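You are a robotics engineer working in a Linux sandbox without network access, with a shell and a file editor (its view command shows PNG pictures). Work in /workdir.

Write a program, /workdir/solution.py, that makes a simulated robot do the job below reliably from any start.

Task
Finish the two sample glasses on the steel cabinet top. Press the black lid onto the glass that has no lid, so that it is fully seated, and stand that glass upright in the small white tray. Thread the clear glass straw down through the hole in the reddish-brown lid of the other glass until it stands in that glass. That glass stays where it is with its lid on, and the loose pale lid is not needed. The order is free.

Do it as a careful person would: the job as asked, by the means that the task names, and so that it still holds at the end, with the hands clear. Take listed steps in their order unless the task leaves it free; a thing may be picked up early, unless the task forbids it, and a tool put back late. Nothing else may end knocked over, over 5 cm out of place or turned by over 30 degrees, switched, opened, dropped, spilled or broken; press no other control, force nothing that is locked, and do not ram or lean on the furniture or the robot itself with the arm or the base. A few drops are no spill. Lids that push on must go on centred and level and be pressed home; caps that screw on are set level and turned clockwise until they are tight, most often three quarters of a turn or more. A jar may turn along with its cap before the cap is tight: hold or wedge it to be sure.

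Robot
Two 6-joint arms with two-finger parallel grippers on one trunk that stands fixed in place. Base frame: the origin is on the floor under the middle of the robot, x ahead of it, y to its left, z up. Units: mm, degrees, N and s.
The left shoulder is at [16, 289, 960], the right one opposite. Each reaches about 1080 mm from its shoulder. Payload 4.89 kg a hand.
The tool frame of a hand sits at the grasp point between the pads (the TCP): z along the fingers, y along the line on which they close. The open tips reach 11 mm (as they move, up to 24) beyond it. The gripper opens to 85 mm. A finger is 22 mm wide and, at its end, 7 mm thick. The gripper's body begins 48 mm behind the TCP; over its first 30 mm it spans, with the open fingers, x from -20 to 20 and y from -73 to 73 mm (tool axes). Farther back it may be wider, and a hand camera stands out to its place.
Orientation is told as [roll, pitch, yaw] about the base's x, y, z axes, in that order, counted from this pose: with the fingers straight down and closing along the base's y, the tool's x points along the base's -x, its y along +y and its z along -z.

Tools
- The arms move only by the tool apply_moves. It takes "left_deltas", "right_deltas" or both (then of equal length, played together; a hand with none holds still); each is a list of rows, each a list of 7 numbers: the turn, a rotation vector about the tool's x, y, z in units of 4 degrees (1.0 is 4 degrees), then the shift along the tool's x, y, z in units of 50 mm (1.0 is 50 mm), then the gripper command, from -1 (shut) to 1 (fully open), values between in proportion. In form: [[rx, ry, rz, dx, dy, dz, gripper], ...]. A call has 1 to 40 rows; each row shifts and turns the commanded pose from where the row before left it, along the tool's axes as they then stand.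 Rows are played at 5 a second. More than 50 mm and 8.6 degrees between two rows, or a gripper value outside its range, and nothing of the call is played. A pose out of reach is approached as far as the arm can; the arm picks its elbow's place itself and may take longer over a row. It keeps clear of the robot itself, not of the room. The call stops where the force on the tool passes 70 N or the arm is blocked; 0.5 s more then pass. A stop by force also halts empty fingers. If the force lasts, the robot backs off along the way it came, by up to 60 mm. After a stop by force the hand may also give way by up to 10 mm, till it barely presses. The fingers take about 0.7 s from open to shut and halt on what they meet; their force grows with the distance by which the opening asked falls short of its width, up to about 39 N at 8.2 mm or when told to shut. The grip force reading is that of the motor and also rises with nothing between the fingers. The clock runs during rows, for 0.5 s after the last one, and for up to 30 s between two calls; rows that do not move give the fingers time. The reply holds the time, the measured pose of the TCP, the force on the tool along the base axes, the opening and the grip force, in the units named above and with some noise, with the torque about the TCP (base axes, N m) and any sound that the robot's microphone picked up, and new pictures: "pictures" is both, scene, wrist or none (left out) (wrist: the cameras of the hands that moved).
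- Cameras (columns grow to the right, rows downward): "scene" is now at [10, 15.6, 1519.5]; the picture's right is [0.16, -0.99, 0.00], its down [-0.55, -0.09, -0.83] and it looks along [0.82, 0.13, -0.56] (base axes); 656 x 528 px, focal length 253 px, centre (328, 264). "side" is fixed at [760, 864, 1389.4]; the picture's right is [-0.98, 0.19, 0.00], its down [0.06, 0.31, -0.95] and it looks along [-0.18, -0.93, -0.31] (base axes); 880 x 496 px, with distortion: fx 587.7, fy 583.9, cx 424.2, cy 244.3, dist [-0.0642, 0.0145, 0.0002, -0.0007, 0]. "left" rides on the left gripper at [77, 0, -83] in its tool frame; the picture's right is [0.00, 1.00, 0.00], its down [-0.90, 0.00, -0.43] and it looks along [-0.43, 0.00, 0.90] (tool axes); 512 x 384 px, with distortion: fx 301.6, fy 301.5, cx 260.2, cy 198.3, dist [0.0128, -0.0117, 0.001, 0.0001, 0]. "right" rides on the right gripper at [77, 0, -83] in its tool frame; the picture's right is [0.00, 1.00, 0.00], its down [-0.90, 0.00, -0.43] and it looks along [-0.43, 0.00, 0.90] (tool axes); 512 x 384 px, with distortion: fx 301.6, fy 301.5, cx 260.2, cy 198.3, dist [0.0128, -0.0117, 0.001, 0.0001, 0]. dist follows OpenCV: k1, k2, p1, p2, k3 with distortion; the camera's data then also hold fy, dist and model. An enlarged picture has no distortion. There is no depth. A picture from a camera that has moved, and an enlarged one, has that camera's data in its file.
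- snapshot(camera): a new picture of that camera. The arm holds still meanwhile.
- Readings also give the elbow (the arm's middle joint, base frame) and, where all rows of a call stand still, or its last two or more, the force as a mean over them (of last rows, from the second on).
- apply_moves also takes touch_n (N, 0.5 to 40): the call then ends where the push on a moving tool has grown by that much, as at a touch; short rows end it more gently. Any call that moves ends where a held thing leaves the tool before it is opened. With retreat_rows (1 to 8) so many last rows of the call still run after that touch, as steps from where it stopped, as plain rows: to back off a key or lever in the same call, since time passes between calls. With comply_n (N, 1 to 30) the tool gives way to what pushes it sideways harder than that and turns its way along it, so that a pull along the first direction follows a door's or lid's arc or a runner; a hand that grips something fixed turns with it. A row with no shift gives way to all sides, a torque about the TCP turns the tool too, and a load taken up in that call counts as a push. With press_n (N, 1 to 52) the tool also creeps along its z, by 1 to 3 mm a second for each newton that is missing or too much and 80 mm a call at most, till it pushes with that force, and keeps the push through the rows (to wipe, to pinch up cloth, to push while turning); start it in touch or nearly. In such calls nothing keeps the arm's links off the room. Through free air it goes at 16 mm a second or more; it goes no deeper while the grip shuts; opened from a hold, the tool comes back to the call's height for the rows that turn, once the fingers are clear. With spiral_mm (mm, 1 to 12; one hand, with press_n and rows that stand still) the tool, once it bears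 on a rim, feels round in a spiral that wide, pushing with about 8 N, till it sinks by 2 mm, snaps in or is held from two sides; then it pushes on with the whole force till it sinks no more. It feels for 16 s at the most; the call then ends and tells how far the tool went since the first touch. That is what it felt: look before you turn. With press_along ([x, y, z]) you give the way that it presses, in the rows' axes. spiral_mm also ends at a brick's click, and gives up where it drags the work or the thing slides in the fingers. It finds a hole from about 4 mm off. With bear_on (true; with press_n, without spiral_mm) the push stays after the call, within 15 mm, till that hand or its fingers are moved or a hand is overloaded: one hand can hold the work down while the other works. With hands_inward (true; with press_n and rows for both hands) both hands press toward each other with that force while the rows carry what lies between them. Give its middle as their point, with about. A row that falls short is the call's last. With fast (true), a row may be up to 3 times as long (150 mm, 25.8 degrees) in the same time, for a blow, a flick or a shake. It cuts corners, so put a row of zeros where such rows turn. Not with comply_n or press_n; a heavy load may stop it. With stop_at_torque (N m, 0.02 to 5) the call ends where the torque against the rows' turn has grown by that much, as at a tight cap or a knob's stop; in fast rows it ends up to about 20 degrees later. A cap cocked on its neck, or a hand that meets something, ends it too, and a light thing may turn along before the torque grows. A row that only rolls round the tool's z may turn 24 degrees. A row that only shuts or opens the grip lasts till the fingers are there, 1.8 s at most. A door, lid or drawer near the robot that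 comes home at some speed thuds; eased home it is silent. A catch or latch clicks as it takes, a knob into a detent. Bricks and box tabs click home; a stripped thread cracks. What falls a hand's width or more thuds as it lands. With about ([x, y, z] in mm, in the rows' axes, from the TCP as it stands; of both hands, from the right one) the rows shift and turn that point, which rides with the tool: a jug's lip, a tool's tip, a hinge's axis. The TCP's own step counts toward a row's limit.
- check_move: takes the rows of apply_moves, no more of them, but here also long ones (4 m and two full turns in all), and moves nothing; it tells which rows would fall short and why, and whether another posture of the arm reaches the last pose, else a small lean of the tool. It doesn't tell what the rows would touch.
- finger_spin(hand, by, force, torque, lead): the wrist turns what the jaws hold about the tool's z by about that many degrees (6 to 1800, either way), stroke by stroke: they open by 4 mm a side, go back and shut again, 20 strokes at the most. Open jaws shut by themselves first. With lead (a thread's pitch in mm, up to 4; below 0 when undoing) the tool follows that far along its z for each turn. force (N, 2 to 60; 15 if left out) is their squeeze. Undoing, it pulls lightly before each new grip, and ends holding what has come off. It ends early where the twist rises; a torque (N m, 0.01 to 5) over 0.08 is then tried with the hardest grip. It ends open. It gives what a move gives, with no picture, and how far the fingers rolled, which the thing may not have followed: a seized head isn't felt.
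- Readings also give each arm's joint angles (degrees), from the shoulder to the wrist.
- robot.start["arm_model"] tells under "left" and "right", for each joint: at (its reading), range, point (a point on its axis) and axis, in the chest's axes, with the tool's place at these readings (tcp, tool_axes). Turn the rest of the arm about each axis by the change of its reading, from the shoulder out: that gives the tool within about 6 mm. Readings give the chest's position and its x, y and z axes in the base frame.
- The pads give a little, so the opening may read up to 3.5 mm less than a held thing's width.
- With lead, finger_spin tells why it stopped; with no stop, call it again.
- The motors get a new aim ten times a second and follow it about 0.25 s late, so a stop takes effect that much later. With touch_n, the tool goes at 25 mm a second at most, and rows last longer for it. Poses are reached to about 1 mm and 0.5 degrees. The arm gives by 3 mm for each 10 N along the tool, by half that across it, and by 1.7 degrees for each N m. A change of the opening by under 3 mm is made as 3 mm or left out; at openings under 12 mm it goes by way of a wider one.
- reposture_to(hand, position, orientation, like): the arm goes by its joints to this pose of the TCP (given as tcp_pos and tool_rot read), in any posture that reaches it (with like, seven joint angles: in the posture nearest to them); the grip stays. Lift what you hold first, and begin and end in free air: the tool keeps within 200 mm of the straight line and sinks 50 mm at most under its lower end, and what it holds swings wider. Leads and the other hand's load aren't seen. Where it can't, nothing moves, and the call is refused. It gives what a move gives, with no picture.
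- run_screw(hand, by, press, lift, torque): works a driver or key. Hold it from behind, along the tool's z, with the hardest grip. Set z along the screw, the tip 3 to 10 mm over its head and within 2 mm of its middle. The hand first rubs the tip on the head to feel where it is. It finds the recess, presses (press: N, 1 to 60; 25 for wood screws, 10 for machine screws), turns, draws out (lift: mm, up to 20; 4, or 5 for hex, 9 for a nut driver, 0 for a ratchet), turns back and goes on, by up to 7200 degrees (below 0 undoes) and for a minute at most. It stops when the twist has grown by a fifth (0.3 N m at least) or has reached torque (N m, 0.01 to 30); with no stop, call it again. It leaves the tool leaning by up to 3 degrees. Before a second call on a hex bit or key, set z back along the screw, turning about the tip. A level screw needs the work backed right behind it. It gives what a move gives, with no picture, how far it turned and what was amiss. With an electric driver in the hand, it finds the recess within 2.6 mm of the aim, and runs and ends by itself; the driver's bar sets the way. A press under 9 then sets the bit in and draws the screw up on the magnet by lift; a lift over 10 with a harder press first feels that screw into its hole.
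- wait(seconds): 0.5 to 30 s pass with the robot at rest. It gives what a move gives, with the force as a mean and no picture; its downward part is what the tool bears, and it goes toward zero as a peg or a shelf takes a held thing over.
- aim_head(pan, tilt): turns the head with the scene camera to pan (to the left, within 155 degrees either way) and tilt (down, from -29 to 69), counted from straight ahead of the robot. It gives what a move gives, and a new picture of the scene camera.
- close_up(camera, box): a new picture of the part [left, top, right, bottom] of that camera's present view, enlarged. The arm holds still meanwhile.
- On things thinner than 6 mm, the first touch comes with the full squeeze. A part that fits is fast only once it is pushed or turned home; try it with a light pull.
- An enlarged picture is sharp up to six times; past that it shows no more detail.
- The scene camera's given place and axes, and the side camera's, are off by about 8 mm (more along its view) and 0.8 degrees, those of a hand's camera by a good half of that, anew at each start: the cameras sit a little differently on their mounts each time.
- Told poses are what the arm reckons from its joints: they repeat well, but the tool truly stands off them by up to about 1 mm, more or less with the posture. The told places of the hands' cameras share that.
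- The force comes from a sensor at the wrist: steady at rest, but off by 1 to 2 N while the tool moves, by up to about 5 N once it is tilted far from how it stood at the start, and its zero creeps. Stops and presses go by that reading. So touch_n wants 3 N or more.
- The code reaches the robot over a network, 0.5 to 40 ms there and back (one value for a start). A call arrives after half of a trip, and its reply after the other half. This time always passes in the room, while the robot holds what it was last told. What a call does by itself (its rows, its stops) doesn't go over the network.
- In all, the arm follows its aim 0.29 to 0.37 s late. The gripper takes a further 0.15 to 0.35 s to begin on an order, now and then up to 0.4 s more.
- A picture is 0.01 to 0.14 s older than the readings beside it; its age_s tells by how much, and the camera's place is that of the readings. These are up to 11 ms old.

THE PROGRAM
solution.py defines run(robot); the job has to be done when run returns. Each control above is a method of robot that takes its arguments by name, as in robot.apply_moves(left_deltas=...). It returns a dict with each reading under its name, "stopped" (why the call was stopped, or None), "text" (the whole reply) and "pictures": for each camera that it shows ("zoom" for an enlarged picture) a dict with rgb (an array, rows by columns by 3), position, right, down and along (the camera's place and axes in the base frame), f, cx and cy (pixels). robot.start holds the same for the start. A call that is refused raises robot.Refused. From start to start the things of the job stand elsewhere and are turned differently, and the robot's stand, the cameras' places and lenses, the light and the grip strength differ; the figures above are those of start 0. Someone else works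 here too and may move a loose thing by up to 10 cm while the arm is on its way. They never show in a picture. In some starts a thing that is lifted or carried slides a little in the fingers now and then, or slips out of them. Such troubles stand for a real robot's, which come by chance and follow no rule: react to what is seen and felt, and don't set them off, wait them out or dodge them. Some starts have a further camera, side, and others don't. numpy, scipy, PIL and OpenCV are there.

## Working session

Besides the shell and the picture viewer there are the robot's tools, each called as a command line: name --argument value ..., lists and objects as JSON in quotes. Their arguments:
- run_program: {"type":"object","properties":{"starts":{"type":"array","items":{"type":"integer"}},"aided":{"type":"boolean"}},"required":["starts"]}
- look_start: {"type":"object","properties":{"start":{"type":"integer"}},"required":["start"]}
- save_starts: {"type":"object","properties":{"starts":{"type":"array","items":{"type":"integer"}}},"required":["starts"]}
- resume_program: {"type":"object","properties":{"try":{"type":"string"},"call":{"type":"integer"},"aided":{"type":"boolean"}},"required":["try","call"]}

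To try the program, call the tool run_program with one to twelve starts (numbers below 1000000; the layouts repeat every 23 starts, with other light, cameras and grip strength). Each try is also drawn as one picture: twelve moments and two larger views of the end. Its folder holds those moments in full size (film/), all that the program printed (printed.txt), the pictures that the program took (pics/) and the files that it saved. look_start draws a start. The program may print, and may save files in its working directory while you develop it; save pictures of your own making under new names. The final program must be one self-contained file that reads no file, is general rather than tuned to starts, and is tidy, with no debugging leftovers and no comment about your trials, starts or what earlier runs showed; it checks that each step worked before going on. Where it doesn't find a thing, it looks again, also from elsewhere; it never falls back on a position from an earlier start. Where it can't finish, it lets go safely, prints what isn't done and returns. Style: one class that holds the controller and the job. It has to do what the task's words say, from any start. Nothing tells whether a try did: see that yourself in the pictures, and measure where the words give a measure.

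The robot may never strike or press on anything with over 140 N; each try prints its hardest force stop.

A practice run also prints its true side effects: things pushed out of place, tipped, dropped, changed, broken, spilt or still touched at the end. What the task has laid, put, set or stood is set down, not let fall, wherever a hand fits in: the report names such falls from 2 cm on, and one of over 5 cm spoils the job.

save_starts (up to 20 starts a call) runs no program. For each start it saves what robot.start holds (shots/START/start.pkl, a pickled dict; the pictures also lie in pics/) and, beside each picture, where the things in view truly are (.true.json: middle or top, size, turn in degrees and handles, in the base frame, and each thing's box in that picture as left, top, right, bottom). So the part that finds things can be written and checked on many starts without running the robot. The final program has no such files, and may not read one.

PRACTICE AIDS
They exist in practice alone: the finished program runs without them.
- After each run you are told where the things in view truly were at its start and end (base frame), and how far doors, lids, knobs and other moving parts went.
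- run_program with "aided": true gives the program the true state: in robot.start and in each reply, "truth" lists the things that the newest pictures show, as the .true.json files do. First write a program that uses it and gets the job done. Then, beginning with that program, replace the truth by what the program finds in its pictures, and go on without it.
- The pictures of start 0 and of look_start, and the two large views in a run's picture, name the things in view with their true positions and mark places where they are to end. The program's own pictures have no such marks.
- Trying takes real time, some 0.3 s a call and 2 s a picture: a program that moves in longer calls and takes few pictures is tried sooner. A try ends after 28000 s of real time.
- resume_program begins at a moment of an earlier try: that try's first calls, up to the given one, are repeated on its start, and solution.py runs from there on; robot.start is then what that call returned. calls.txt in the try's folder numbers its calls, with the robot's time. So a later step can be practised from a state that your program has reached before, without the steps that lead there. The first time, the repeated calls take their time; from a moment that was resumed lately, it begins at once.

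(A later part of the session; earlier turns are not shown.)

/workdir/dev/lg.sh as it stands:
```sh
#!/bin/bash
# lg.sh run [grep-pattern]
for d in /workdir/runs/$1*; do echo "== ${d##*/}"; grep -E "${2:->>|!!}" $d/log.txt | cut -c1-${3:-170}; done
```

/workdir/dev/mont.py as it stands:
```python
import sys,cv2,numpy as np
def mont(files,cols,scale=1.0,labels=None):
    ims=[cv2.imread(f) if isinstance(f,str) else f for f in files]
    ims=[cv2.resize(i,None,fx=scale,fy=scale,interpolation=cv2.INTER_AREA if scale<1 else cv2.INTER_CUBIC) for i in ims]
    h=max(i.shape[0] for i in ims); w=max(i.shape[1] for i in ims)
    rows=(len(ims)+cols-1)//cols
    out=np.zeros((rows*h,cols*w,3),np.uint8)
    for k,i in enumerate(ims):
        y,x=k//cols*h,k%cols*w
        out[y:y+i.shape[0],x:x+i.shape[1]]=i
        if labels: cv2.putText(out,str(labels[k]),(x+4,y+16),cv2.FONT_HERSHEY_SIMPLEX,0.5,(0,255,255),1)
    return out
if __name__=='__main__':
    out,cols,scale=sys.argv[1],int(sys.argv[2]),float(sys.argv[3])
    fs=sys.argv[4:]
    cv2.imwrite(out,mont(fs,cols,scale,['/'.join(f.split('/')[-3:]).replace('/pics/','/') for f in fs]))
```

```bash
cd /workdir; dev/lg.sh 110_start6 '>>|!!|stood|rim|twist|sunk|pressed|spot glass' 220 | head -30; dev/lg.sh 110_start2 '>>|!!|stood|rim|twist|sunk|pressed|spot glass|in tray' 220 | head -30; dev/lg.sh 110_start13 '>>|!!|rim' 220 | head -30
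```

```text
== 110_start6
 47 67s spot glass scene [572.47 -69.29 913.84] 0.53
 52 80s spot glass left [572.05 -68.31 913.84] 0.84
 77 121s spot glass left [572.3  -68.48 913.84] 0.85
 87 140s stood 42.06 [1.2, -1.3, 1.7] [0.22, 0.12, 0.01]
 93 149s spot glass right [601.11 118.11 913.84] 0.44
>> cap_glass: the glass does not stand in the left hand
104 165s spot glass scene [603.98 117.57 913.84] 0.55
121 194s spot glass left [601.43 117.8  913.84] 0.79
131 217s stood -0.74 [1.6, -1.3, 0.6] [0.22, 0.12, 0.02]
135 224s spot glass right [599.65 122.82 913.84] 0.47
143 232s rim [ 600.66  119.72 1058.84] 0.37
146 238s rim [ 602.15  121.32 1058.84] 0.37
183 341s twist 0.1 0.1 -0.2 -0.4 -0.5 -0.6 -0.5 -0.5 -0.6 -0.8 -0.8 -0.8 -0.9 -1.4 -1.9 [3.86 3.87 0.  ]
189 349s sunk 3.61
201 367s !! heard: snap
233 414s pressed [ 0.06 -0.24 -0.04 -0.14] True
241 425s spot glass right [ 601.66  119.18 1082.84] 0.41
>> stand_in_tray: the glass does not stand in the left hand
252 441s spot glass scene [ 614.45  120.71 1073.84] 0.31
260 459s spot glass left [ 602.2   119.82 1082.84] 0.9
267 472s spot glass left [ 602.46  119.79 1082.84] 0.91
279 495s stood 36.26 [1.4, -2.3, 0.3] [0.21, -0.02, 0.22]
283 506s !! heard: thud
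284 506s spot glass left [ 896.11  221.83 1082.84] 0.35
290 516s spot glass scene [ 536.96  127.23 1073.84] 0.27
293 520s spot glass left [ 425.9   118.95 1082.84] 0.22
296 525s spot glass scene [ 557.1   366.07 1073.84] 0.15
299 529s spot glass left [ 346.85   11.74 1082.84] 0.29
302 532s spot glass left [ 798.99  254.36 1082.84] 0.49
== 110_start2
 47 58s spot glass scene [621.75 249.02 911.69] 0.71
 52 69s spot glass left [619.12 245.66 911.69] 0.7
 86 122s spot glass left [620.38 249.64 911.69] 0.71
 97 147s stood -0.99 [3.4, -3.4, -1.4] [0.08, 0.02, 0.1]
101 154s spot glass right [582.41 139.58 911.69] 0.46
106 159s rim [ 580.79  140.   1056.69] 0.31
109 165s rim [ 580.67  139.81 1056.69] 0.36
146 269s twist 0.2 -0.3 -0.7 -0.6 -0.6 -0.6 -0.7 -0.7 -0.8 -1.0 -1.1 -0.9 -1.3 -1.6 -2.0 [-1.57  4.71  0.  ]
152 277s sunk 3.8
164 295s !! heard: snap
197 341s pressed [1.91 1.81 1.81 1.61] True
205 352s spot glass right [ 579.66  141.82 1080.69] 0.47
214 373s stood 3.21 [3.3, -3.5, -2.0] [0.08, -0.11, 0.18]
219 384s spot glass left [ 837.3   127.72 1080.69] 0.83
219 384s in tray [2.06 1.88]
>> thread_straw: no hand has room to thread the straw
235 406s spot glass scene [ 865.74  133.93 1071.69] 0.32
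>> thread_straw: no hand has room to thread the straw
251 427s spot glass scene [ 865.88  133.91 1071.69] 0.32
>> thread_straw: no hand has room to thread the straw
263 444s spot glass scene [ 865.95  133.9  1071.69] 0.32
>> thread_straw: no hand has room to thread the straw
281 467s spot glass scene [ 865.94  133.87 1071.69] 0.32
>> thread_straw: no hand has room to thread the straw
302 492s spot glass scene [ 865.92  133.89 1071.69] 0.32
>> thread_straw: no hand has room to thread the straw
321 517s spot glass scene [ 866.01  133.84 1071.69] 0.32
>> Not done: the straw is not threaded.
== 110_start13
120 187s rim [ 522.99  120.85 1058.17] 0.33
123 194s rim [ 523.49  121.04 1058.17] 0.23
>> cap_glass: the glass's rim was not seen
170 273s rim [ 521.3   119.6  1058.17] 0.33
173 279s rim [ 521.64  119.76 1058.17] 0.2
>> cap_glass: the glass's rim was not seen
217 356s rim [ 519.95  120.14 1058.17] 0.36
220 362s rim [ 520.22  119.36 1058.17] 0.22
>> cap_glass: the glass's rim was not seen
265 439s rim [ 520.76  120.81 1058.17] 0.36
268 445s rim [ 520.98  120.3  1058.17] 0.22
>> cap_glass: the glass's rim was not seen
315 524s rim [ 520.91  119.85 1058.17] 0.34
318 530s rim [ 520.72  119.09 1058.17] 0.24
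>> cap_glass: the glass's rim was not seen
>> Not done: the black lid is not seated.
```

View /workdir/runs/110_start0/film.png

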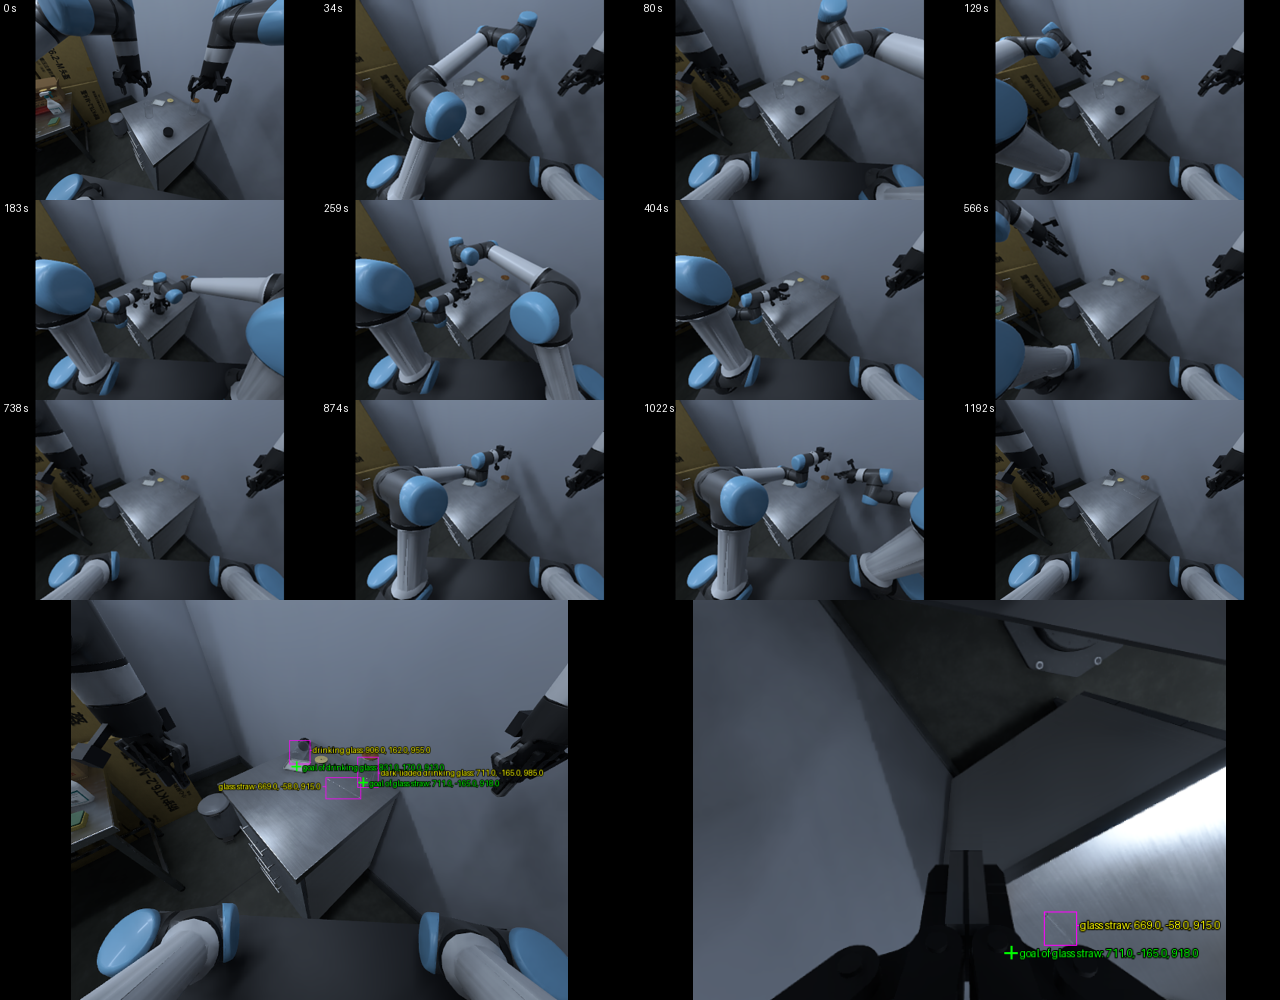

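```bash
cd /workdir; ls runs/110_start0 | head; sed -n '228,233p' runs/110_start0/calls.txt | cut -c1-300; dev/lg.sh 110_start0 '>>|!!|straw|pinch|tip|offset|bump|entered|short' 150 | sed -n '5,75p'
```

```text
calls.txt
film
film.png
log.txt
pics
printed.txt
solution.py
228 413.3 s apply_moves
229 413.3 s close_up
230 416.2 s apply_moves
231 417.8 s apply_moves
232 420.0 s apply_moves
233 420.0 s check_move
 67 110s spot straw right [578.61 -60.34 102.5 ] 1.33
160 303s !! heard: snap
>> stand_in_tray: the glass does not stand in the left hand
203 364s spot straw scene [581.07 -61.46 102.5 ] 0.16
>> stand_in_tray: the glass was not found
268 473s spot straw scene [582.42 -65.41 103.  ] 0.12
>> stand_in_tray: the glass was not found
320 545s spot straw scene [580.22 -63.72 104.5 ] 0.09
>> stand_in_tray: the glass was not found
371 617s spot straw scene [581.65 -64.38 103.  ] 0.13
381 633s spot straw right [578.25 -65.09 104.  ] 1.1
390 652s pinch [0.01 0.43 0.11]
>> thread_straw: the left hand missed the straw
399 664s spot straw scene [648.79   4.19 101.  ] 0.21
409 680s spot straw right [652.44   7.7  102.  ] 0.92
415 688s spot straw right [650.16   3.84 102.  ] 1.11
423 705s pinch [1.14 1.58 0.31]
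427 710s !! stopped in row 8 (left hand): the held thing left the tool; the commanded pose is now the measured one
>> thread_straw: the load slipped out of the left hand
430 715s spot straw scene [653.49   5.1   93.5 ] 1.15
439 732s spot straw right [652.5   -0.61  90.  ] 1.19
447 750s pinch [ 0.2  -0.12  0.41]
452 761s tip scene [ 0.48 -0.2   0.  ] [-21.11   5.73  12.  ] 0.22
455 765s tip right [-1.58 -0.64 -0.  ] [18.58 14.42 12.  ] 0.55
458 771s tip right [-2.59  1.58  0.  ] [-18.61 -30.32  12.  ] 0.17
461 772s tip right [-2.75  1.55 -0.  ] [-19.08 -30.32  12.  ] 0.19
463 775s tip scene [ 0.61 -0.18 -0.  ] [13.26 -3.8  12.  ] 0.24
467 782s tip right [-1.51 -0.57 -0.  ] [ 8.86  5.39 12.  ] 0.78
470 788s tip right [-3.03  1.38  0.  ] [10.72 -0.59 12.  ] 0.78
470 788s offset [ 1.89 -0.55 19.09] 0.11
477 793s tip scene [ 0.36 -0.19  0.  ] [-2.88  0.28 12.  ] 0.69
478 793s tip right [-3.13  1.35 -0.  ] [-2.08 -0.37 12.  ] 0.71
486 801s tip scene [ 1.58 -0.71  0.  ] [-17.17   4.12  12.  ] 0.65
498 808s tip scene [ 0.35 -0.16  0.  ] [ 1.06 -0.4  12.  ] 0.66
509 815s tip scene [ 1.38 -0.55  0.  ] [-13.92   3.69  12.  ] 0.66
>> thread_straw: the straw's tip does not find the hole
521 826s !! heard: thud
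521 826s !! stopped in row 25 (left hand): the held thing left the tool; the commanded pose is now the measured one
>> clearing up: the load slipped out of the left hand
529 839s spot straw scene [676.11 -56.05  49.  ] 1.3
535 847s spot straw right [672.63 -57.49  49.  ] 0.95
543 864s pinch [0.06 0.37 0.11]
548 874s tip scene [ 0.65 -2.06  0.  ] [-21.63   5.15  12.  ] 0.21
551 878s tip right [-1.58 -2.44 -0.  ] [12.01  9.86 12.  ] 0.71
554 884s tip right [-3.19 -0.68 -0.  ] [14.53  1.26 12.  ] 0.61
554 884s offset [ 1.93  1.38 21.96] 0.16
563 891s tip scene [ 0.53 -2.    0.  ] [-2.97  0.84 12.  ] 0.7
564 891s tip right [-3.21 -0.71 -0.  ] [-2.03  0.35 12.  ] 0.71
572 899s tip scene [ 1.71 -2.32 -0.  ] [-17.55   4.42  12.  ] 0.57
584 907s tip scene [ 0.64 -2.04  0.  ] [ 1.66 -0.43 12.  ] 0.7
595 913s tip scene [ 1.35 -2.32  0.  ] [-12.09   2.97  12.  ] 0.62
606 920s tip scene [ 0.78 -2.4  -0.  ] [-21.39   5.39  12.  ] 0.4
>> thread_straw: the straw's tip does not find the hole
627 955s spot straw scene [672.12 -53.5   49.  ] 1.27
637 971s spot straw right [669.83 -53.86  48.5 ] 0.96
649 991s pinch [ 0.64 -0.21  0.11]
654 1001s tip scene [ 0.42 -0.28 -0.  ] [-21.39   5.48  12.  ] 0.19
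657 1005s tip right [-1.66 -0.73 -0.  ] [10.47  4.42 12.  ] 0.75
660 1011s tip right [-3.38  1.15 -0.  ] [12.47 -2.07 12.  ] 0.76
660 1011s offset [ 2.86 -1.86 19.74] 0.1
669 1018s tip scene [ 0.32 -0.3  -0.  ] [-2.13 -0.06 12.  ] 0.71
670 1018s tip right [-3.34  1.08  0.  ] [-1.08 -0.8  12.  ] 0.73
678 1026s tip scene [ 1.59 -0.83  0.  ] [-17.79   4.21  12.  ] 0.6
689 1032s tip scene [ 0.48 -0.82  0.  ] [-19.57   4.98  12.  ] 0.39
694 1036s tip scene [ 0.45 -0.84 -0.  ] [-20.01   5.14  12.  ] 0.42
705 1043s tip scene [ 0.44 -0.81 -0.  ] [-20.77   5.42  12.  ] 0.41
>> thread_straw: the straw's tip does not find the hole
726 1078s spot straw scene [673.76 -57.4   48.5 ] 1.23
738 1096s spot straw right [670.41 -58.    49.5 ] 0.86
746 1112s pinch [ 0.02  0.22 -0.39]
751 1122s tip scene [ 0.35 -0.21 -0.  ] [-21.47   5.41  12.  ] 0.24
```

```bash
cd /workdir; dev/lg.sh 110_start6 '>>|!!|straw|pinch|tip|offset|bump|entered|short' 150 | sed -n '8,75p'; dev/lg.sh 110_start13 'straw|pinch|tip|offset|bump|entered|short' 150 | tail -20
```

```text
201 367s !! heard: snap
>> stand_in_tray: the glass does not stand in the left hand
252 441s spot straw scene [ 655.65 -176.97   54.  ] 0.77
283 506s !! heard: thud
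>> stand_in_tray: the glass was not found
317 549s spot straw scene [ 657.79 -173.8    54.  ] 0.71
>> stand_in_tray: the glass was not found
355 605s spot straw scene [ 655.08 -177.04   54.5 ] 0.74
>> stand_in_tray: the glass was not found
398 665s spot straw scene [ 655.1  -177.55   54.  ] 0.77
409 701s spot straw right [ 649.07 -174.08   52.5 ] 0.15
412 708s spot straw scene [ 655.5  -176.89   54.  ] 0.74
418 716s spot straw right [ 651.17 -172.98   53.5 ] 0.59
426 733s pinch [ 0.92  0.55 -0.4 ]
431 745s tip scene [ 1.8  -0.22  0.  ] [-24.21  -2.81  12.  ] 0.17
435 750s tip right [-0.85  0.03  0.  ] [ 1.74  9.09 12.  ] 0.48
443 760s tip scene [ 1.93 -0.14  0.  ] [ 0.09  0.85 12.  ] 0.6
454 773s tip scene [ 2.85 -0.24  0.  ] [-15.6   -1.88  12.  ] 0.6
466 781s tip scene [ 1.94 -0.18  0.  ] [ 2.21  0.65 12.  ] 0.57
477 788s tip scene [ 2.68 -0.25 -0.  ] [-13.04  -1.37  12.  ] 0.57
>> thread_straw: the straw's tip does not find the hole
>> clearing up: the left hand has no room at [ 604. -237.  980.]
494 805s spot straw scene [775.44 227.52   0.  ] 0.04
497 811s spot straw right [638.87 129.05  26.5 ] 0.04
500 814s spot straw right [559.3  184.91  44.5 ] 0.09
503 818s spot straw right [768.89 230.57   9.  ] 0.54
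509 825s spot straw right [827.59 259.57   8.  ] 0.26
512 831s spot straw scene [753.4 226.8   0. ] 0.04
515 837s spot straw right [634.05  89.03  53.5 ] 0.08
518 840s spot straw right [559.34 184.41  45.  ] 0.09
521 844s spot straw right [804.07 237.9   12.  ] 0.55
527 850s spot straw right [833.91 243.13   8.  ] 0.24
530 856s spot straw scene [761.55 436.18 135.5 ] 0.03
533 863s spot straw right [352.41   8.56 135.5 ] 0.07
536 867s spot straw right [560.1  185.52  45.  ] 0.08
539 871s spot straw right [702.14 218.62  10.  ] 0.54
545 878s spot straw right [846.62 255.96   1.5 ] 0.17
548 882s spot straw right [439.9  312.54  62.  ] 0.01
551 888s spot straw right [571.66 198.7   45.  ] 0.2
554 893s spot straw right [797.15 230.53   1.5 ] 0.33
560 899s spot straw right [893.84 255.3   10.  ] 0.29
>> thread_straw: the straw was not found
>> clearing up: the left hand has no room at [ 604. -237.  980.]
566 908s spot straw scene [776.84 227.75   0.  ] 0.04
569 913s spot straw right [625.16 114.47  36.  ] 0.09
572 917s spot straw right [561.77 186.64  45.5 ] 0.12
575 920s spot straw right [773.1  231.51  12.  ] 0.52
581 927s spot straw right [824.88 259.37   8.5 ] 0.29
584 933s spot straw scene [778.14 229.11  -1.5 ] 0.03
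587 939s spot straw right [646.36 134.25  26.5 ] 0.11
590 942s spot straw right [562.18 188.24  45.  ] 0.08
593 946s spot straw right [770.55 230.52  10.  ] 0.58
599 952s spot straw right [825.48 259.5    8.5 ] 0.27
603 959s spot straw scene [916.64 227.51   0.  ] 0.03
606 966s spot straw right [619.61 110.57  32.  ] 0.05
609 971s spot straw right [558.67 185.54  44.  ] 0.1
612 975s spot straw right [681.26 211.09  13.  ] 0.37
618 981s spot straw right [860.41 255.87 180.  ] 0.03
621 985s spot straw right [528.43 177.32  48.5 ] 0.01
624 990s spot straw right [573.87 201.32  45.  ] 0.17
627 995s spot straw right [861.08 244.05   8.  ] 0.29
630 1000s spot straw right [ 437.47 -111.17   47.  ] 0.1
>> thread_straw: the straw was not found
>> clearing up: the left hand has no room at [ 604. -237.  980.]
636 1010s spot straw scene [749.78 448.3  135.5 ] 0.02
639 1016s spot straw right [689.71  98.34  67.5 ] 0.06
642 1019s spot straw right [585.53 425.74  47.  ] 0.09
645 1023s spot straw right [768.75 230.54   9.  ] 0.59
399 669s tip left [ 0.36 -1.11  0.  ] [-1.95 -0.31 12.  ] 0.59
402 673s tip left [-0.62 -1.42  0.  ] [-0.69  1.18 12.  ] 0.68
402 673s offset [-0.43 -0.27 10.69] 0.25
411 680s tip scene [ 1.01 -0.29 -0.  ] [-1.62  0.21 12.  ] 0.64
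412 680s tip left [-0.56 -1.77  0.  ] [ 0.11  2.51 12.  ] 0.66
412 680s offset [ 0.45  0.89 10.57] 0.32
421 686s tip scene [ 1.01 -0.27  0.  ] [ 0.08  0.51 12.  ] 0.65
422 686s tip left [-0.65 -1.44  0.  ] [ 0.26  1.36 12.  ] 0.69
422 686s offset [ 0.43  0.75 11.61] 0.23
431 693s tip scene [ 1.01 -0.34  0.  ] [-1.14 -0.75 12.  ] 0.62
432 693s tip left [-0.63 -1.1  -0.  ] [-0.61 -0.12 12.  ] 0.65
432 693s offset [-0.53 -0.56 11.6 ] 0.07
441 700s tip scene [ 0.96 -0.34 -0.  ] [-1.23  0.17 12.  ] 0.64
442 700s tip left [-0.61 -1.49  0.  ] [-0.65  1.29 12.  ] 0.67
442 700s offset [-0.46  0.5  11.38] 0.21
451 706s tip scene [ 0.97 -0.34  0.  ] [-1.88 -0.32 12.  ] 0.57
452 706s tip left [-0.64 -1.42  0.  ] [-0.26  1.26 12.  ] 0.65
452 706s offset [-0.07  0.15 10.89] 0.11
455 713s entered [ 0.01  0.   -1.  ] 133.79 178.68
457 723s short -0.91
```

```bash
cd /workdir; sed -n '476,500p' runs/110_start0/calls.txt | tr '\n' ';' | cut -c1-900; echo; python dev/pic.py '110_start0:477,478,481,484,486,489,492,495'; cat dev/pic.py
```

```text
476 792.7 s apply_moves;477 792.7 s close_up;478 792.8 s close_up;479 792.9 s check_move;480 797.2 s apply_moves;481 797.2 s close_up;482 797.3 s check_move;483 798.7 s apply_moves;484 798.7 s close_up;485 800.9 s apply_moves;486 800.9 s close_up;487 801.0 s check_move;488 802.4 s apply_moves;489 802.4 s close_up;490 802.4 s check_move;491 803.8 s apply_moves;492 803.8 s close_up;493 803.9 s check_move;494 805.3 s apply_moves;495 805.3 s close_up;496 806.9 s apply_moves;497 808.5 s apply_moves;498 808.5 s close_up;499 808.6 s check_move;500 810.0 s apply_moves;

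import glob,sys,cv2; sys.path.insert(0,'/workdir/dev')
from mont import mont
# pic.py run:call,call ... 
ims=[];lab=[]
for a in sys.argv[1:]:
    r,ks=a.split(':'); d=glob.glob(f'/workdir/runs/{r}')[0]
    fs=sorted(glob.glob(d+'/pics/*_zoom.png')); calls=[l.split() for l in open(d+'/calls.txt') if 'close_up' in l][-len(fs):]
    m={int(c[0]):f for c,f in zip(calls,fs)}
    for k in map(int,ks.split(',')):
        k=max(x for x in m if x<=k); ims.append(cv2.resize(cv2.imread(m[k]),(512,384))); lab.append(f'{r} {k}')
cv2.imwrite('/tmp/m1.png',mont(ims,min(4,len(ims)),.95,lab))
```

```bash
cd /workdir; cat src/d_see.py
```

```text
    # ------------------------------------------------------------------ pictures

    def eye(self, picture, trim=None):
        """Where the camera of a picture truly stood, and its axes."""
        trim = self.trim[picture["camera"]] if trim is None else trim
        frame = picture["frame"]
        return picture["place"] + frame @ trim[:3], frame @ Rotation.from_rotvec(trim[3:], True).as_matrix()

    def pixels(self, picture, points):
        place, frame = self.eye(picture)
        seen = (points - place) @ frame
        return picture["f"] * seen[..., :2] / np.maximum(seen[..., 2:], 1) + picture["centre"] - 0.5

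    def sample(self, picture, points):
        """The colours that a picture shows at a grid of points, and which of the points are in plain view."""
        where = self.pixels(picture, points).astype(np.float32)
        rgb = picture["rgb"].astype(np.float32)
        pitch = np.median(np.linalg.norm(np.diff(where[::9], axis=1), axis=-1))
        if pitch > 1.2:
            rgb = cv2.GaussianBlur(rgb, (0, 0), 0.45 * pitch)
        shown = cv2.remap(picture["open"], where, None, cv2.INTER_NEAREST) > 0
        return cv2.remap(rgb, where, None, cv2.INTER_LINEAR, borderMode=cv2.BORDER_REPLICATE), shown

    def chart(self, picture, middle, z, reach, grain):
        """A picture laid flat at a height, x down the rows and y along them: points, colours, what is in view."""
        steps = np.arange(-round(reach / grain), round(reach / grain) + 1) * grain
        x, y = np.meshgrid(middle[0] + steps, middle[1] + steps, indexing="ij")
        points = np.stack([x, y, np.full_like(x, z)], -1)
        return points, *self.sample(picture, points)

    @staticmethod
    def brightness(rgb):
        return np.log(rgb.mean(-1) + 8)

    @staticmethod
    def warmth(rgb):
        """How orange and how yellow the colours are."""
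        red, green, blue = np.moveaxis(rgb / (rgb.mean(-1, keepdims=True) + 8), -1, 0)
        return np.minimum(red - blue, 3 * (red - green)), np.minimum(green - blue, 3 * (green - red) + 0.8)

    def edges(self, rgb, shown, blur=1.0):
        """Edge directions as doubled angles, of length up to 1 where an edge stands out from the grain."""
        light = cv2.GaussianBlur(self.brightness(rgb), (0, 0), 0.7)
        down, across = np.gradient(light)
        tensor = (down + 1j * across) ** 2 * shown
        tensor = ndimage.gaussian_filter(tensor, blur)
        grain = np.median(np.abs(tensor[shown])) if shown.any() else 1.0
        return tensor / (np.abs(tensor) + 12 * grain + 1e-6)

    @staticmethod
    def correlate(image, kernel):
        """The real part of an image's correlation with a kernel."""
        return sum(cv2.filter2D(part(image).astype(np.float32), -1, part(kernel).astype(np.float32),
                                borderType=cv2.BORDER_CONSTANT) for part in (np.real, np.imag))

    @staticmethod
    def offsets_within(radius, grain):
        """The cells of a square kernel as complex offsets in mm."""
        steps = np.arange(-np.ceil(radius / grain), np.ceil(radius / grain) + 1) * grain
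        return steps[:, None] + 1j * steps[None, :]

    def ring(self, radius, grain):
        """Kernel that meets the edges of a circle."""
        cells = self.offsets_within(radius + 3 * grain, grain)
        weight = np.exp(-0.5 * ((np.abs(cells) - radius) / (0.7 * grain)) ** 2)
        return weight / weight.sum() * np.exp(2j * np.angle(cells))

    def disc(self, radius, grain):
        """Kernel that sets a disc against its surroundings."""
        cells = np.abs(self.offsets_within(1.3 * radius, grain))
        inner, outer = cells < radius, (cells > radius) & (cells < 1.3 * radius)
        return inner / inner.sum() - outer / outer.sum()

    @staticmethod
    def peak(points, score):
        """The place (between cells) and the height of a score's highest peak."""
        row, column = np.unravel_index(np.argmax(score[1:-1, 1:-1]), np.array(score.shape) - 2) + np.ones(2, int)
        place = points[row, column].copy()
        for step, (a, b, c) in ((points[1, 0] - points[0, 0], score[row - 1:row + 2, column]),
                                (points[0, 1] - points[0, 0], score[row, column - 1:column + 2])):
            place += step * np.clip(0.5 * (c - a) / max(2 * b - a - c, 1e-9), -0.5, 0.5)
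        return place, float(score[row, column])

    def vacant(self, points, name):
        """Which points lie on the cabinet, away from the other known things."""
        free = self.inside(points) > -25 if self.corners is not None else np.ones(points.shape[:-1], bool)
        for other in ("jar", "glass", "cap", "spare"):
            if other != name and other in self.things and {name, other} != {"glass", "tray"}:
                free &= np.linalg.norm(points[..., :2] - self.things[other][:2], axis=-1) > 45
        for spot in self.ruled_out[name]:
            free &= np.linalg.norm(points[..., :2] - spot[:2], axis=-1) > 70
        return free

    def spot_lid(self, picture, near, reach, name):
        """Place and score of the reddish lid ("jar"), the pale lid ("spare") or the black cap, by colour."""
        height, radius = {"jar": (LID_TOP - 2, LID_RADIUS), "spare": (12, LID_RADIUS), "cap": (22, CAP_RADIUS + 4),
                          "glass": (CAPPED_HEIGHT - 10, CAP_RADIUS + 3)}[name]
        points, rgb, shown = self.chart(picture, near, self.top + height, reach + 50, 2.0)
        if name in ("jar", "spare"):
            hue = np.clip(self.warmth(rgb)[name == "spare"], 0, 0.5)
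        else:
            light = self.brightness(rgb)
            ground = np.percentile(light[shown], 60) if shown.any() else 0
            hue = np.where(self.inside(points) > 0, np.clip(ground - light, 0, 1), 0.3) / 2
        return self.peak(points, self.correlate(hue * shown, self.disc(radius, 2.0)) * self.vacant(points, name))

    def spot_hole(self, picture, near, reach):
        """The middle of the hole in the reddish lid, or None."""
        lid, score = self.spot_lid(picture, near, reach, "jar")
        if score < 0.15:
            return None
        points, rgb, shown = self.chart(picture, lid, self.top + LID_TOP, 14, 0.2)
        colour = cv2.GaussianBlur(rgb[..., 0] - rgb[..., 2], (0, 0), 1.0)
        lack = np.clip((0.8 - colour / max(np.median(colour), 1)) / 0.3, 0, 1)
        rough, score = self.peak(points, self.correlate(lack, self.disc(HOLE_RADIUS, 0.2)))
        lack *= np.linalg.norm(points - rough, axis=-1) < HOLE_RADIUS + 1.5
        if score < 0.45 or not shown.all():
            return None
        return (points * lack[..., None]).sum((0, 1)) / lack.sum()

    def without_cap(self, picture):
        """The picture with the lying cap, whose outline is like a glass's rim, left out."""
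        if "cap" not in self.things:
            return picture
        outline = np.array([at_height(self.things["cap"], self.top + z) + (CAP_RADIUS + 7) * heading(angle)
                            for z in (0, CAP_HEIGHT) for angle in range(0, 360, 30)])
        hull = cv2.convexHull(self.pixels(picture, outline).clip(-9999, 9999).astype(np.int32))
        return picture | {"open": cv2.fillConvexPoly(picture["open"].copy(), hull, 0)}

    def spot_round(self, picture, near, reach, name):
        """Place and score of the glass or the cap, by the circles on it."""
        if name == "glass" and not self.capped:
            picture, circles = self.without_cap(picture), ((GLASS_HEIGHT - 1, 32.6, 0.6), (2, 33.0, 0.4))
        else:
            height = CAP_HEIGHT if name == "cap" else CAPPED_HEIGHT
            circles = ((height - 1, 37.0, 0.5), (height - 1, 33.3, 0.5))
        score = 0
        for height, radius, share in circles:
            points, rgb, shown = self.chart(picture, near, self.top + height, reach + 42, 1.5)
            score += share * self.correlate(self.edges(rgb, shown, 0.8), self.ring(radius, 1.5))
        score *= self.vacant(points, name) & (np.abs(points[..., :2] - near[:2]).max(-1) < reach)
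        return self.peak(points, score)

    def spot_oblong(self, pictures, near, reach, z, size, yaws, grain, name=None):
        """Place with heading, and score, of a level rectangle, by its edges."""
        radius, edges, count = np.hypot(*size) / 2 + 2 * grain, 0, 0
        for picture in pictures:
            points, rgb, shown = self.chart(picture, near, z, reach + radius, grain)
            edges, count = edges + self.edges(rgb, shown, 1.2 / min(grain, 2) ** 0.5), count + shown
        free = np.abs(points[..., :2] - near[:2]).max(-1) < reach
        if name:
            free &= self.vacant(points, name)
        found = []
        for yaw in yaws:
            cells = self.offsets_within(radius, grain) * np.exp(-1j * np.radians(yaw))
            along, across = np.abs(cells.real) - size[0] / 2, np.abs(cells.imag) - size[1] / 2
            ends, sides = (np.exp(-0.5 * (a / grain) ** 2) * (b < -6) for a, b in ((along, across), (across, along)))
            kernel = (ends / ends.sum() - sides / sides.sum()) * np.exp(2j * np.radians(yaw)) / 2
            place, score = self.peak(points, self.correlate(edges / np.maximum(count, 1), kernel) * free)
            found.append((score, *place[:2], yaw))
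        score, *place = max(found)
        return np.array(place), score

    def spot_tray(self, picture, near, reach):
        """Place with heading, and score, of the tray, by its rim."""
        z, size = self.top + TRAY_HEIGHT - 1, np.array(TRAY_SIZE) - 4
        place, score = self.spot_oblong([picture], near, reach, z, size, np.arange(0, 180, 3.0), 2.0, "tray")
        return self.spot_oblong([picture], place, 6, z, size, place[2] + np.arange(-3, 3.1, 1), 0.8)[0], score

    def fit_cabinet(self, pictures, near, reach, spread):
        """Find the corners of the cabinet's top: near, left, far, right. The wall runs along the last two."""
        yaws = near[2] + np.arange(-spread, spread + 0.1, 2.0)
        place, score = self.spot_oblong(pictures, near, reach, self.top, CABINET, yaws, 6.0)
        place, _ = self.spot_oblong(pictures, place, 12, self.top, CABINET, place[2] + np.arange(-1.5, 1.6, 0.5), 3.0)
        along, across = CABINET[0] / 2 * heading(place[2]), CABINET[1] / 2 * heading(place[2] - 90)
        self.corners = at_height(place, self.top) + [-along - across, along - across, along + across, across - along]
        return place, score

    def concentric(self, picture, near, z, inner, outer):
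        """The middle, at a height, about which the edges between two radii are most nearly circles."""
        radii, angles = np.arange(inner, outer, 0.2), np.radians(np.arange(0, 360, 2.0))
        fan = radii[:, None] * np.stack([np.cos(angles), np.sin(angles), 0 * angles], 1)[:, None]

        def roundness(offset):
            rgb, shown = self.sample(picture, at_height(near[:2] + offset, z) + fan)
            slope = ndimage.gaussian_filter1d(self.brightness(rgb), 2.0, axis=1, order=1)
            slope = slope / (np.sqrt((slope ** 2).mean(1, keepdims=True)) + 0.003) * shown
            return (slope.mean(0) ** 2).mean()

        start = max((np.array([x, y]) for x in np.arange(-4, 4.1, 1.0) for y in np.arange(-4, 4.1, 1.0)), key=roundness)
        fit = optimize.minimize(lambda offset: -roundness(offset), start, method="Nelder-Mead",
                                options={"initial_simplex": start + np.eye(3)[:, :2] / 2, "xatol": 0.03, "fatol": 1.0})
        return at_height(near[:2] + fit.x, z), -fit.fun

    def in_sight(self, picture, points, name):
        """Which points on the cabinet no other thing hides or borders."""
        eye, clear = self.eye(picture)[0], np.abs(self.inside(points)) > 9
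        for x, y, radius, top in self.posts((name,))[1:]:
            ray = (eye - points)[..., :2] * min(1.0, (top - self.top) / (eye[2] - self.top))
            offset = [x, y] - points[..., :2]
            share = np.clip((offset * ray).sum(-1) / ((ray * ray).sum(-1) + 1e-6), 0, 1)
            clear &= np.linalg.norm(offset - share[..., None] * ray, axis=-1) > radius + 12
        return clear & (self.inside(points) > 0)

    def fine_detail(self, picture, near, reach, grain):
        """The bare top laid flat with only its finest detail left, in units of its grain, and where it is bare."""
        points, rgb, shown = self.chart(picture, near, self.top + STRAW_RADIUS, reach, grain)
        detail = self.brightness(rgb)
        ground = cv2.medianBlur((46 * detail).astype(np.uint8), 15)
        shown &= cv2.morphologyEx(ground, cv2.MORPH_GRADIENT, np.ones((5, 5))) < 10
        shown = ndimage.binary_erosion(shown & self.in_sight(picture, points, "straw"), iterations=3)
        for _ in range(2):
            detail = detail - cv2.GaussianBlur(detail, (0, 0), 2.6 / grain)
        level = np.median(np.abs(detail[shown])) if shown.any() else 1.0
        return np.dstack([np.tanh(detail / (7 * level + 1e-4)) * shown, shown]).astype(np.float32)

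    def spot_straw(self, pictures, near, reach, grain=1.4):
        """Place with heading, and score, of the lying straw: a narrow streak that differs from what lies beside it."""
        def mean(image, along, across):
            return cv2.blur(image, (int(across / grain) | 1, int(along / grain) | 1), borderType=cv2.BORDER_CONSTANT)

        def search(near, reach, yaws, stretch, level, cap):
            layers = [self.fine_detail(picture, near, reach + 130, grain) for picture in pictures]
            size, found = len(layers[0]), []
            steps = (np.arange(size) - (size - 1) / 2) * grain
            for yaw in yaws:
                warp, streak = cv2.getRotationMatrix2D(((size - 1) / 2,) * 2, -yaw, 1), 0
                for layer in layers:
                    detail, shown = cv2.split(cv2.warpAffine(layer, warp, (size, size)))
                    energy = mean(mean(detail, stretch, 0) ** 2, 0, 8)
                    beside = np.maximum(*(np.roll(mean(energy, 25, 14), int(side / grain), 1) for side in (-16, 16)))
                    streak += np.clip(np.log((energy + level) / (beside + level)), 0, cap) - 0.25 * shown
                points = at_height(near, 0) + steps[:, None, None] * heading(yaw) + steps[:, None] * heading(yaw + 90)
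                score = mean(streak / len(layers), STRAW_LENGTH, 6) * (np.hypot(steps[:, None], steps) < reach)
                for spot in self.ruled_out["straw"]:
                    score *= (np.linalg.norm(points[..., :2] - spot[:2], axis=-1) > 90) | (skew(yaw, spot[2]) > 10)
                place, best = self.peak(points, score)
                found.append((best, *place[:2], yaw))
            return max(found)

        score, *place = search(near, reach, np.arange(0, 180, 2.0), 25, 0.04, 2.5)
        return np.array(search(np.array(place), 70, place[2] + np.arange(-2, 2.1, 0.5), 11, 0.03, 1.6)[1:]), score

    def spot_tip(self, picture, hole, height):
        """Where the held straw's lower end shows against the reddish lid, taken to be so high over it; and a score."""
        points, rgb, _ = self.chart(picture, hole, hole[2] + height, 34, 0.2)
        rgb = cv2.GaussianBlur(rgb, (0, 0), 1.2)
        lid = np.median(rgb[self.warmth(rgb)[0] > 0.3].reshape(-1, 3), axis=0)
        sheen = (rgb[..., 2] - rgb[..., 0] * lid[2] / lid[0]) / lid[0]
        lines = np.tanh(8 * cv2.morphologyEx(sheen, cv2.MORPH_TOPHAT, np.ones((11, 11))))
        away = unit((hole - self.eye(picture)[0])[:2])
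        cells = self.offsets_within(11, 0.2) / complex(*away)
        ring = np.exp(-0.5 * ((np.abs(cells) - STRAW_RADIUS + 0.55) / 0.45) ** 2)
        sides = np.exp(-0.5 * ((np.abs(cells.imag) - STRAW_RADIUS + 0.45) / 0.45) ** 2) * (cells.real > 0) * (cells.real < 8)
        outline = np.maximum(ring * np.where(cells.real < 0, 1.5, 1.0), 0.6 * sides)
        beyond = (np.abs(cells) > STRAW_RADIUS + 1) & (np.abs(cells) < 2 * STRAW_RADIUS) & (cells.real < 0)
        return self.peak(points, self.correlate(lines, outline / outline.sum() - beyond / beyond.sum()))

    @staticmethod
    def crossing(rays):
        """The point nearest to rays (origin, direction), and by how much the worst of them misses it."""
        across = [np.eye(3) - np.outer(direction, direction) for _, direction in rays]
        point = np.linalg.solve(sum(across), sum(a @ origin for a, (origin, _) in zip(across, rays)))
        return point, max(np.linalg.norm(a @ (point - origin)) for a, (origin, _) in zip(across, rays))

    def fit_cameras(self, sightings):
        """Find the hand cameras' true mounts and the hole's place from sightings (picture, point) of the hole."""
        rays = [unit((point - self.eye(picture)[0]) @ self.eye(picture)[1]) for picture, point in sightings]

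        def misses(values):
            out = [values[3:] / np.tile([4, 4, 4, 0.5, 0.5, 0.5], 2), [(values[2] - TABLE - LID_TOP) / 10]]
            for (picture, _), ray in zip(sightings, rays):
                place, frame = self.eye(picture, values[3:].reshape(2, 6)[HANDS.index(picture["camera"])])
                out.append(np.cross(values[:3] - place, frame @ ray) / 0.4)
            return np.concatenate(out)

        fit = optimize.least_squares(misses, np.r_[sightings[0][1], np.zeros(12)])
        self.trim.update(zip(HANDS, fit.x[3:].reshape(2, 6)))
        return fit.x[:3], 0.4 * np.linalg.norm(fit.fun[13:].reshape(-1, 3), axis=1).max()

    def fit_head(self, picture, matches):
        """Find the head camera's true mount from (point as its picture told it, true point, weight) matches."""
        place, frame = self.eye(picture)
        rays = [unit(told - place) @ frame for told, _, _ in matches]

        def misses(trim):
            place, frame = self.eye(picture, trim)
            out = [np.cross(point - place, frame @ ray) * weight for (_, point, weight), ray in zip(matches, rays)]
            return np.concatenate([trim / [8, 8, 12, 0.8, 0.8, 0.8], *out])

        self.trim["scene"] = optimize.least_squares(misses, self.trim["scene"], loss="soft_l1").x
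```

View /tmp/m1.png

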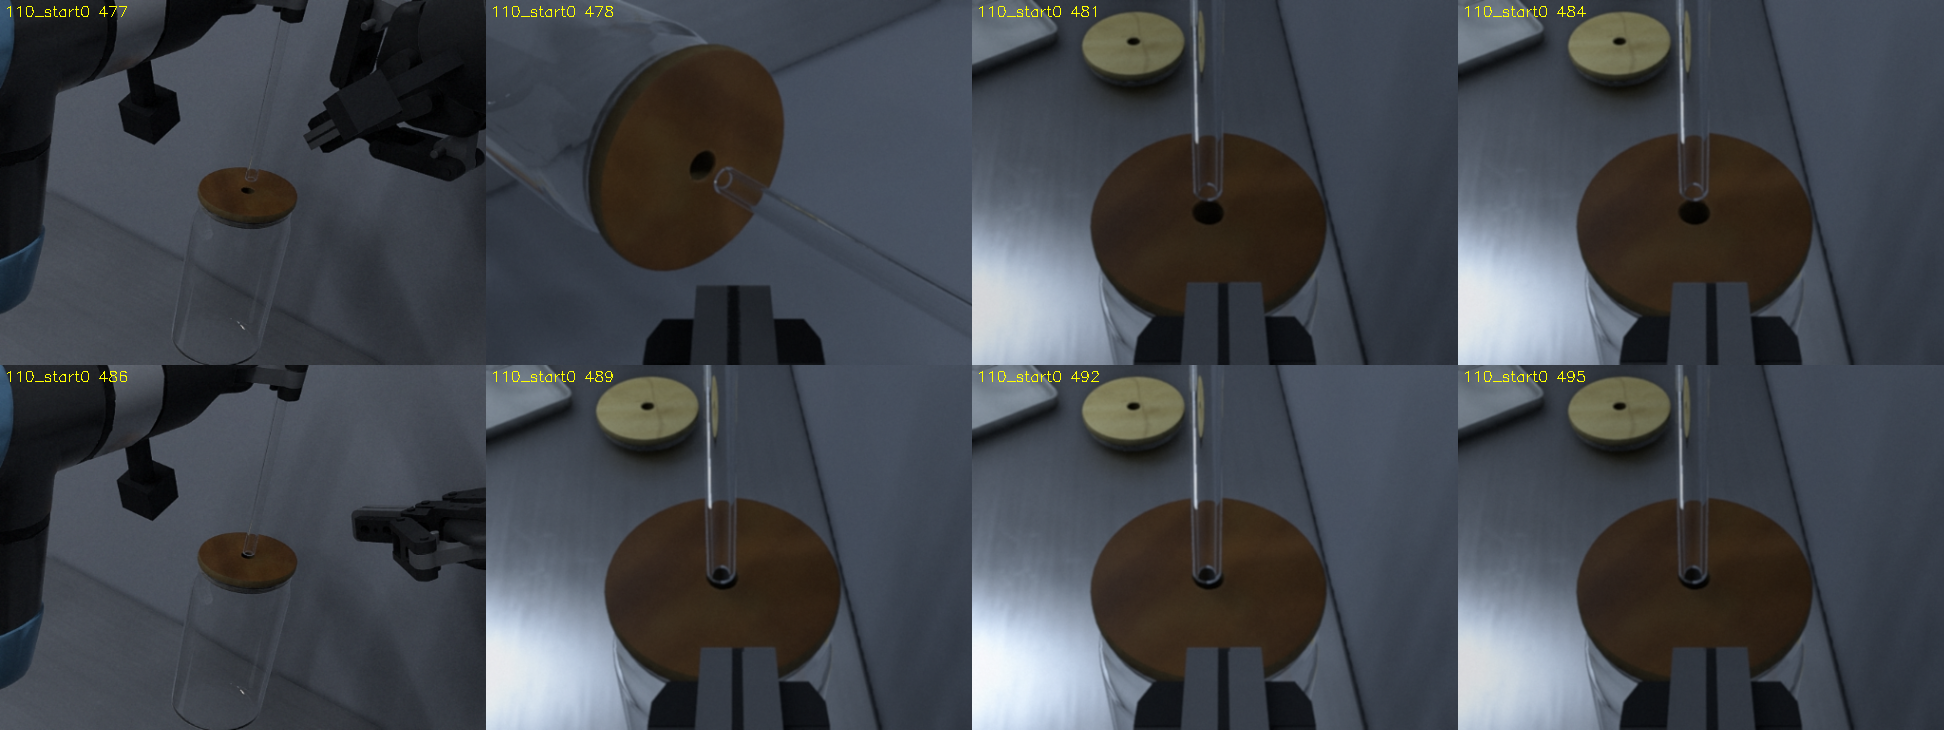

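```bash
cd /workdir; ls -l --time-style=full-iso runs/110_start*/log.txt runs/110_start0/solution.py | awk '{print $7,$9}'; cat dev/p1.py; cat dev/off.py; cat dev/ed.py; dev/lg.sh 110_start2 'straw' | head
```

```text
11:55:19.106513338 runs/110_start0/log.txt
11:21:27.862770009 runs/110_start0/solution.py
11:37:17.746461642 runs/110_start13/log.txt
11:34:02.462452306 runs/110_start2/log.txt
11:57:40.714520107 runs/110_start6/log.txt
import sys,time; sys.path.insert(0,'/workdir/dev')
from off import *
for n in range(23):
    j=load(n); j.things['glass']=j.things['tray']; del j.things['cap']; t=time.time()
    try:
        h,g,R=j.plan_straw(); print(n,h,g,round(np.degrees(np.arctan2(R[1,2],R[0,2]))),'%.1fs'%(time.time()-t))
    except Trouble as e: print(n,e)
"""offline harness: Job with true things"""
import pickle,json,glob,sys,numpy as np
np.set_printoptions(precision=1,suppress=True,linewidth=170)
def source(): return ''.join(open(f).read() for f in sorted(glob.glob('/workdir/src/[a-y]_*.py')))
G={}; exec(compile(source(),'sol','exec'),G); globals().update({k:v for k,v in G.items() if not k.startswith('__')})
class Fake:
    class Refused(Exception): pass
    def __init__(s,st): s.start=st
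if not hasattr(Job,'pose'):
    Job.pose=lambda s,h:(np.array(s.state[h+'_tcp_pos']),Rotation.from_euler('xyz',s.state[h+'_tool_rot'],degrees=True).as_matrix()@DOWN)
def truth(n):
    th={}
    for s in (n,n%23,n%23+23):
        for f in glob.glob(f'/workdir/shots/{s}/pics/*.true.json'):
            for t in json.load(open(f))['things']: th.setdefault(t['name'],t)
    return th
def corners(lid):
    c=np.array([lid[0]-219,lid[1]+64,911.]); u,v=heading(45)*618,heading(-45)*600
    return np.array([c,c+u,c+u+v,c+v])
def load(n):
    j=Job(Fake(pickle.load(open(f'/workdir/shots/{n}/start.pkl','rb')))); th=truth(n)
    for k,name in dict(glass='drinking glass',jar='dark-lidded drinking glass',cap='black plastic lid',tray='white weighing tray',straw='glass straw').items():
        t=th[name]; c=t.get('centre') or t['top']; j.things[k]=np.array([c[0],c[1],t['yaw']])
    j.corners=corners(j.things['cap'])
    return j

def prep(j,d):
    for p in d['pics']:
        if 'open' in p: continue
        if p['camera'] in HANDS:
            pose=p['pose'][p['camera']] if isinstance(p['pose'],dict) else p['pose']
            p['open']=j.past_fingers(p,*pose)
        else: p['open']=np.ones(p['rgb'].shape[:2],np.uint8)
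def serr(p,t):
    e=p-t; a=(e[2]+90)%180-90; return np.array([e[:2]@heading(t[2])[:2],e[:2]@heading(t[2]+90)[:2],a])
def sub(f,a,b):
    f='/workdir/src/'+f; s=open(f).read(); assert s.count(a)>=1,(f,a); open(f,'w').write(s.replace(a,b,1))
def cut(f,a,b,new):
    f='/workdir/src/'+f; s=open(f).read(); i=s.index(a); j=s.index(b,i+1) if b else len(s); open(f,'w').write(s[:i]+new+s[j:])
== 110_start2
 47 58s spot straw scene [642.69 132.22  45.5 ] 0.56
 60 82s spot straw right [776.3   96.37  43.  ] 0.06
 63 87s spot straw scene [ 717.91 -291.7    61.5 ] 0.63
 69 95s spot straw right [ 732.63 -259.71   62.  ] 1.2
 75 100s spot straw right [ 731.55 -261.33   61.5 ] 1.12
232 402s spot straw right [ 734.38 -256.27   61.5 ] 0.99
>> thread_straw: no hand has room to thread the straw
235 406s spot straw scene [ 718.82 -290.82   63.  ] 0.61
244 417s spot straw right [ 727.19 -268.31   63.  ] 0.49
```

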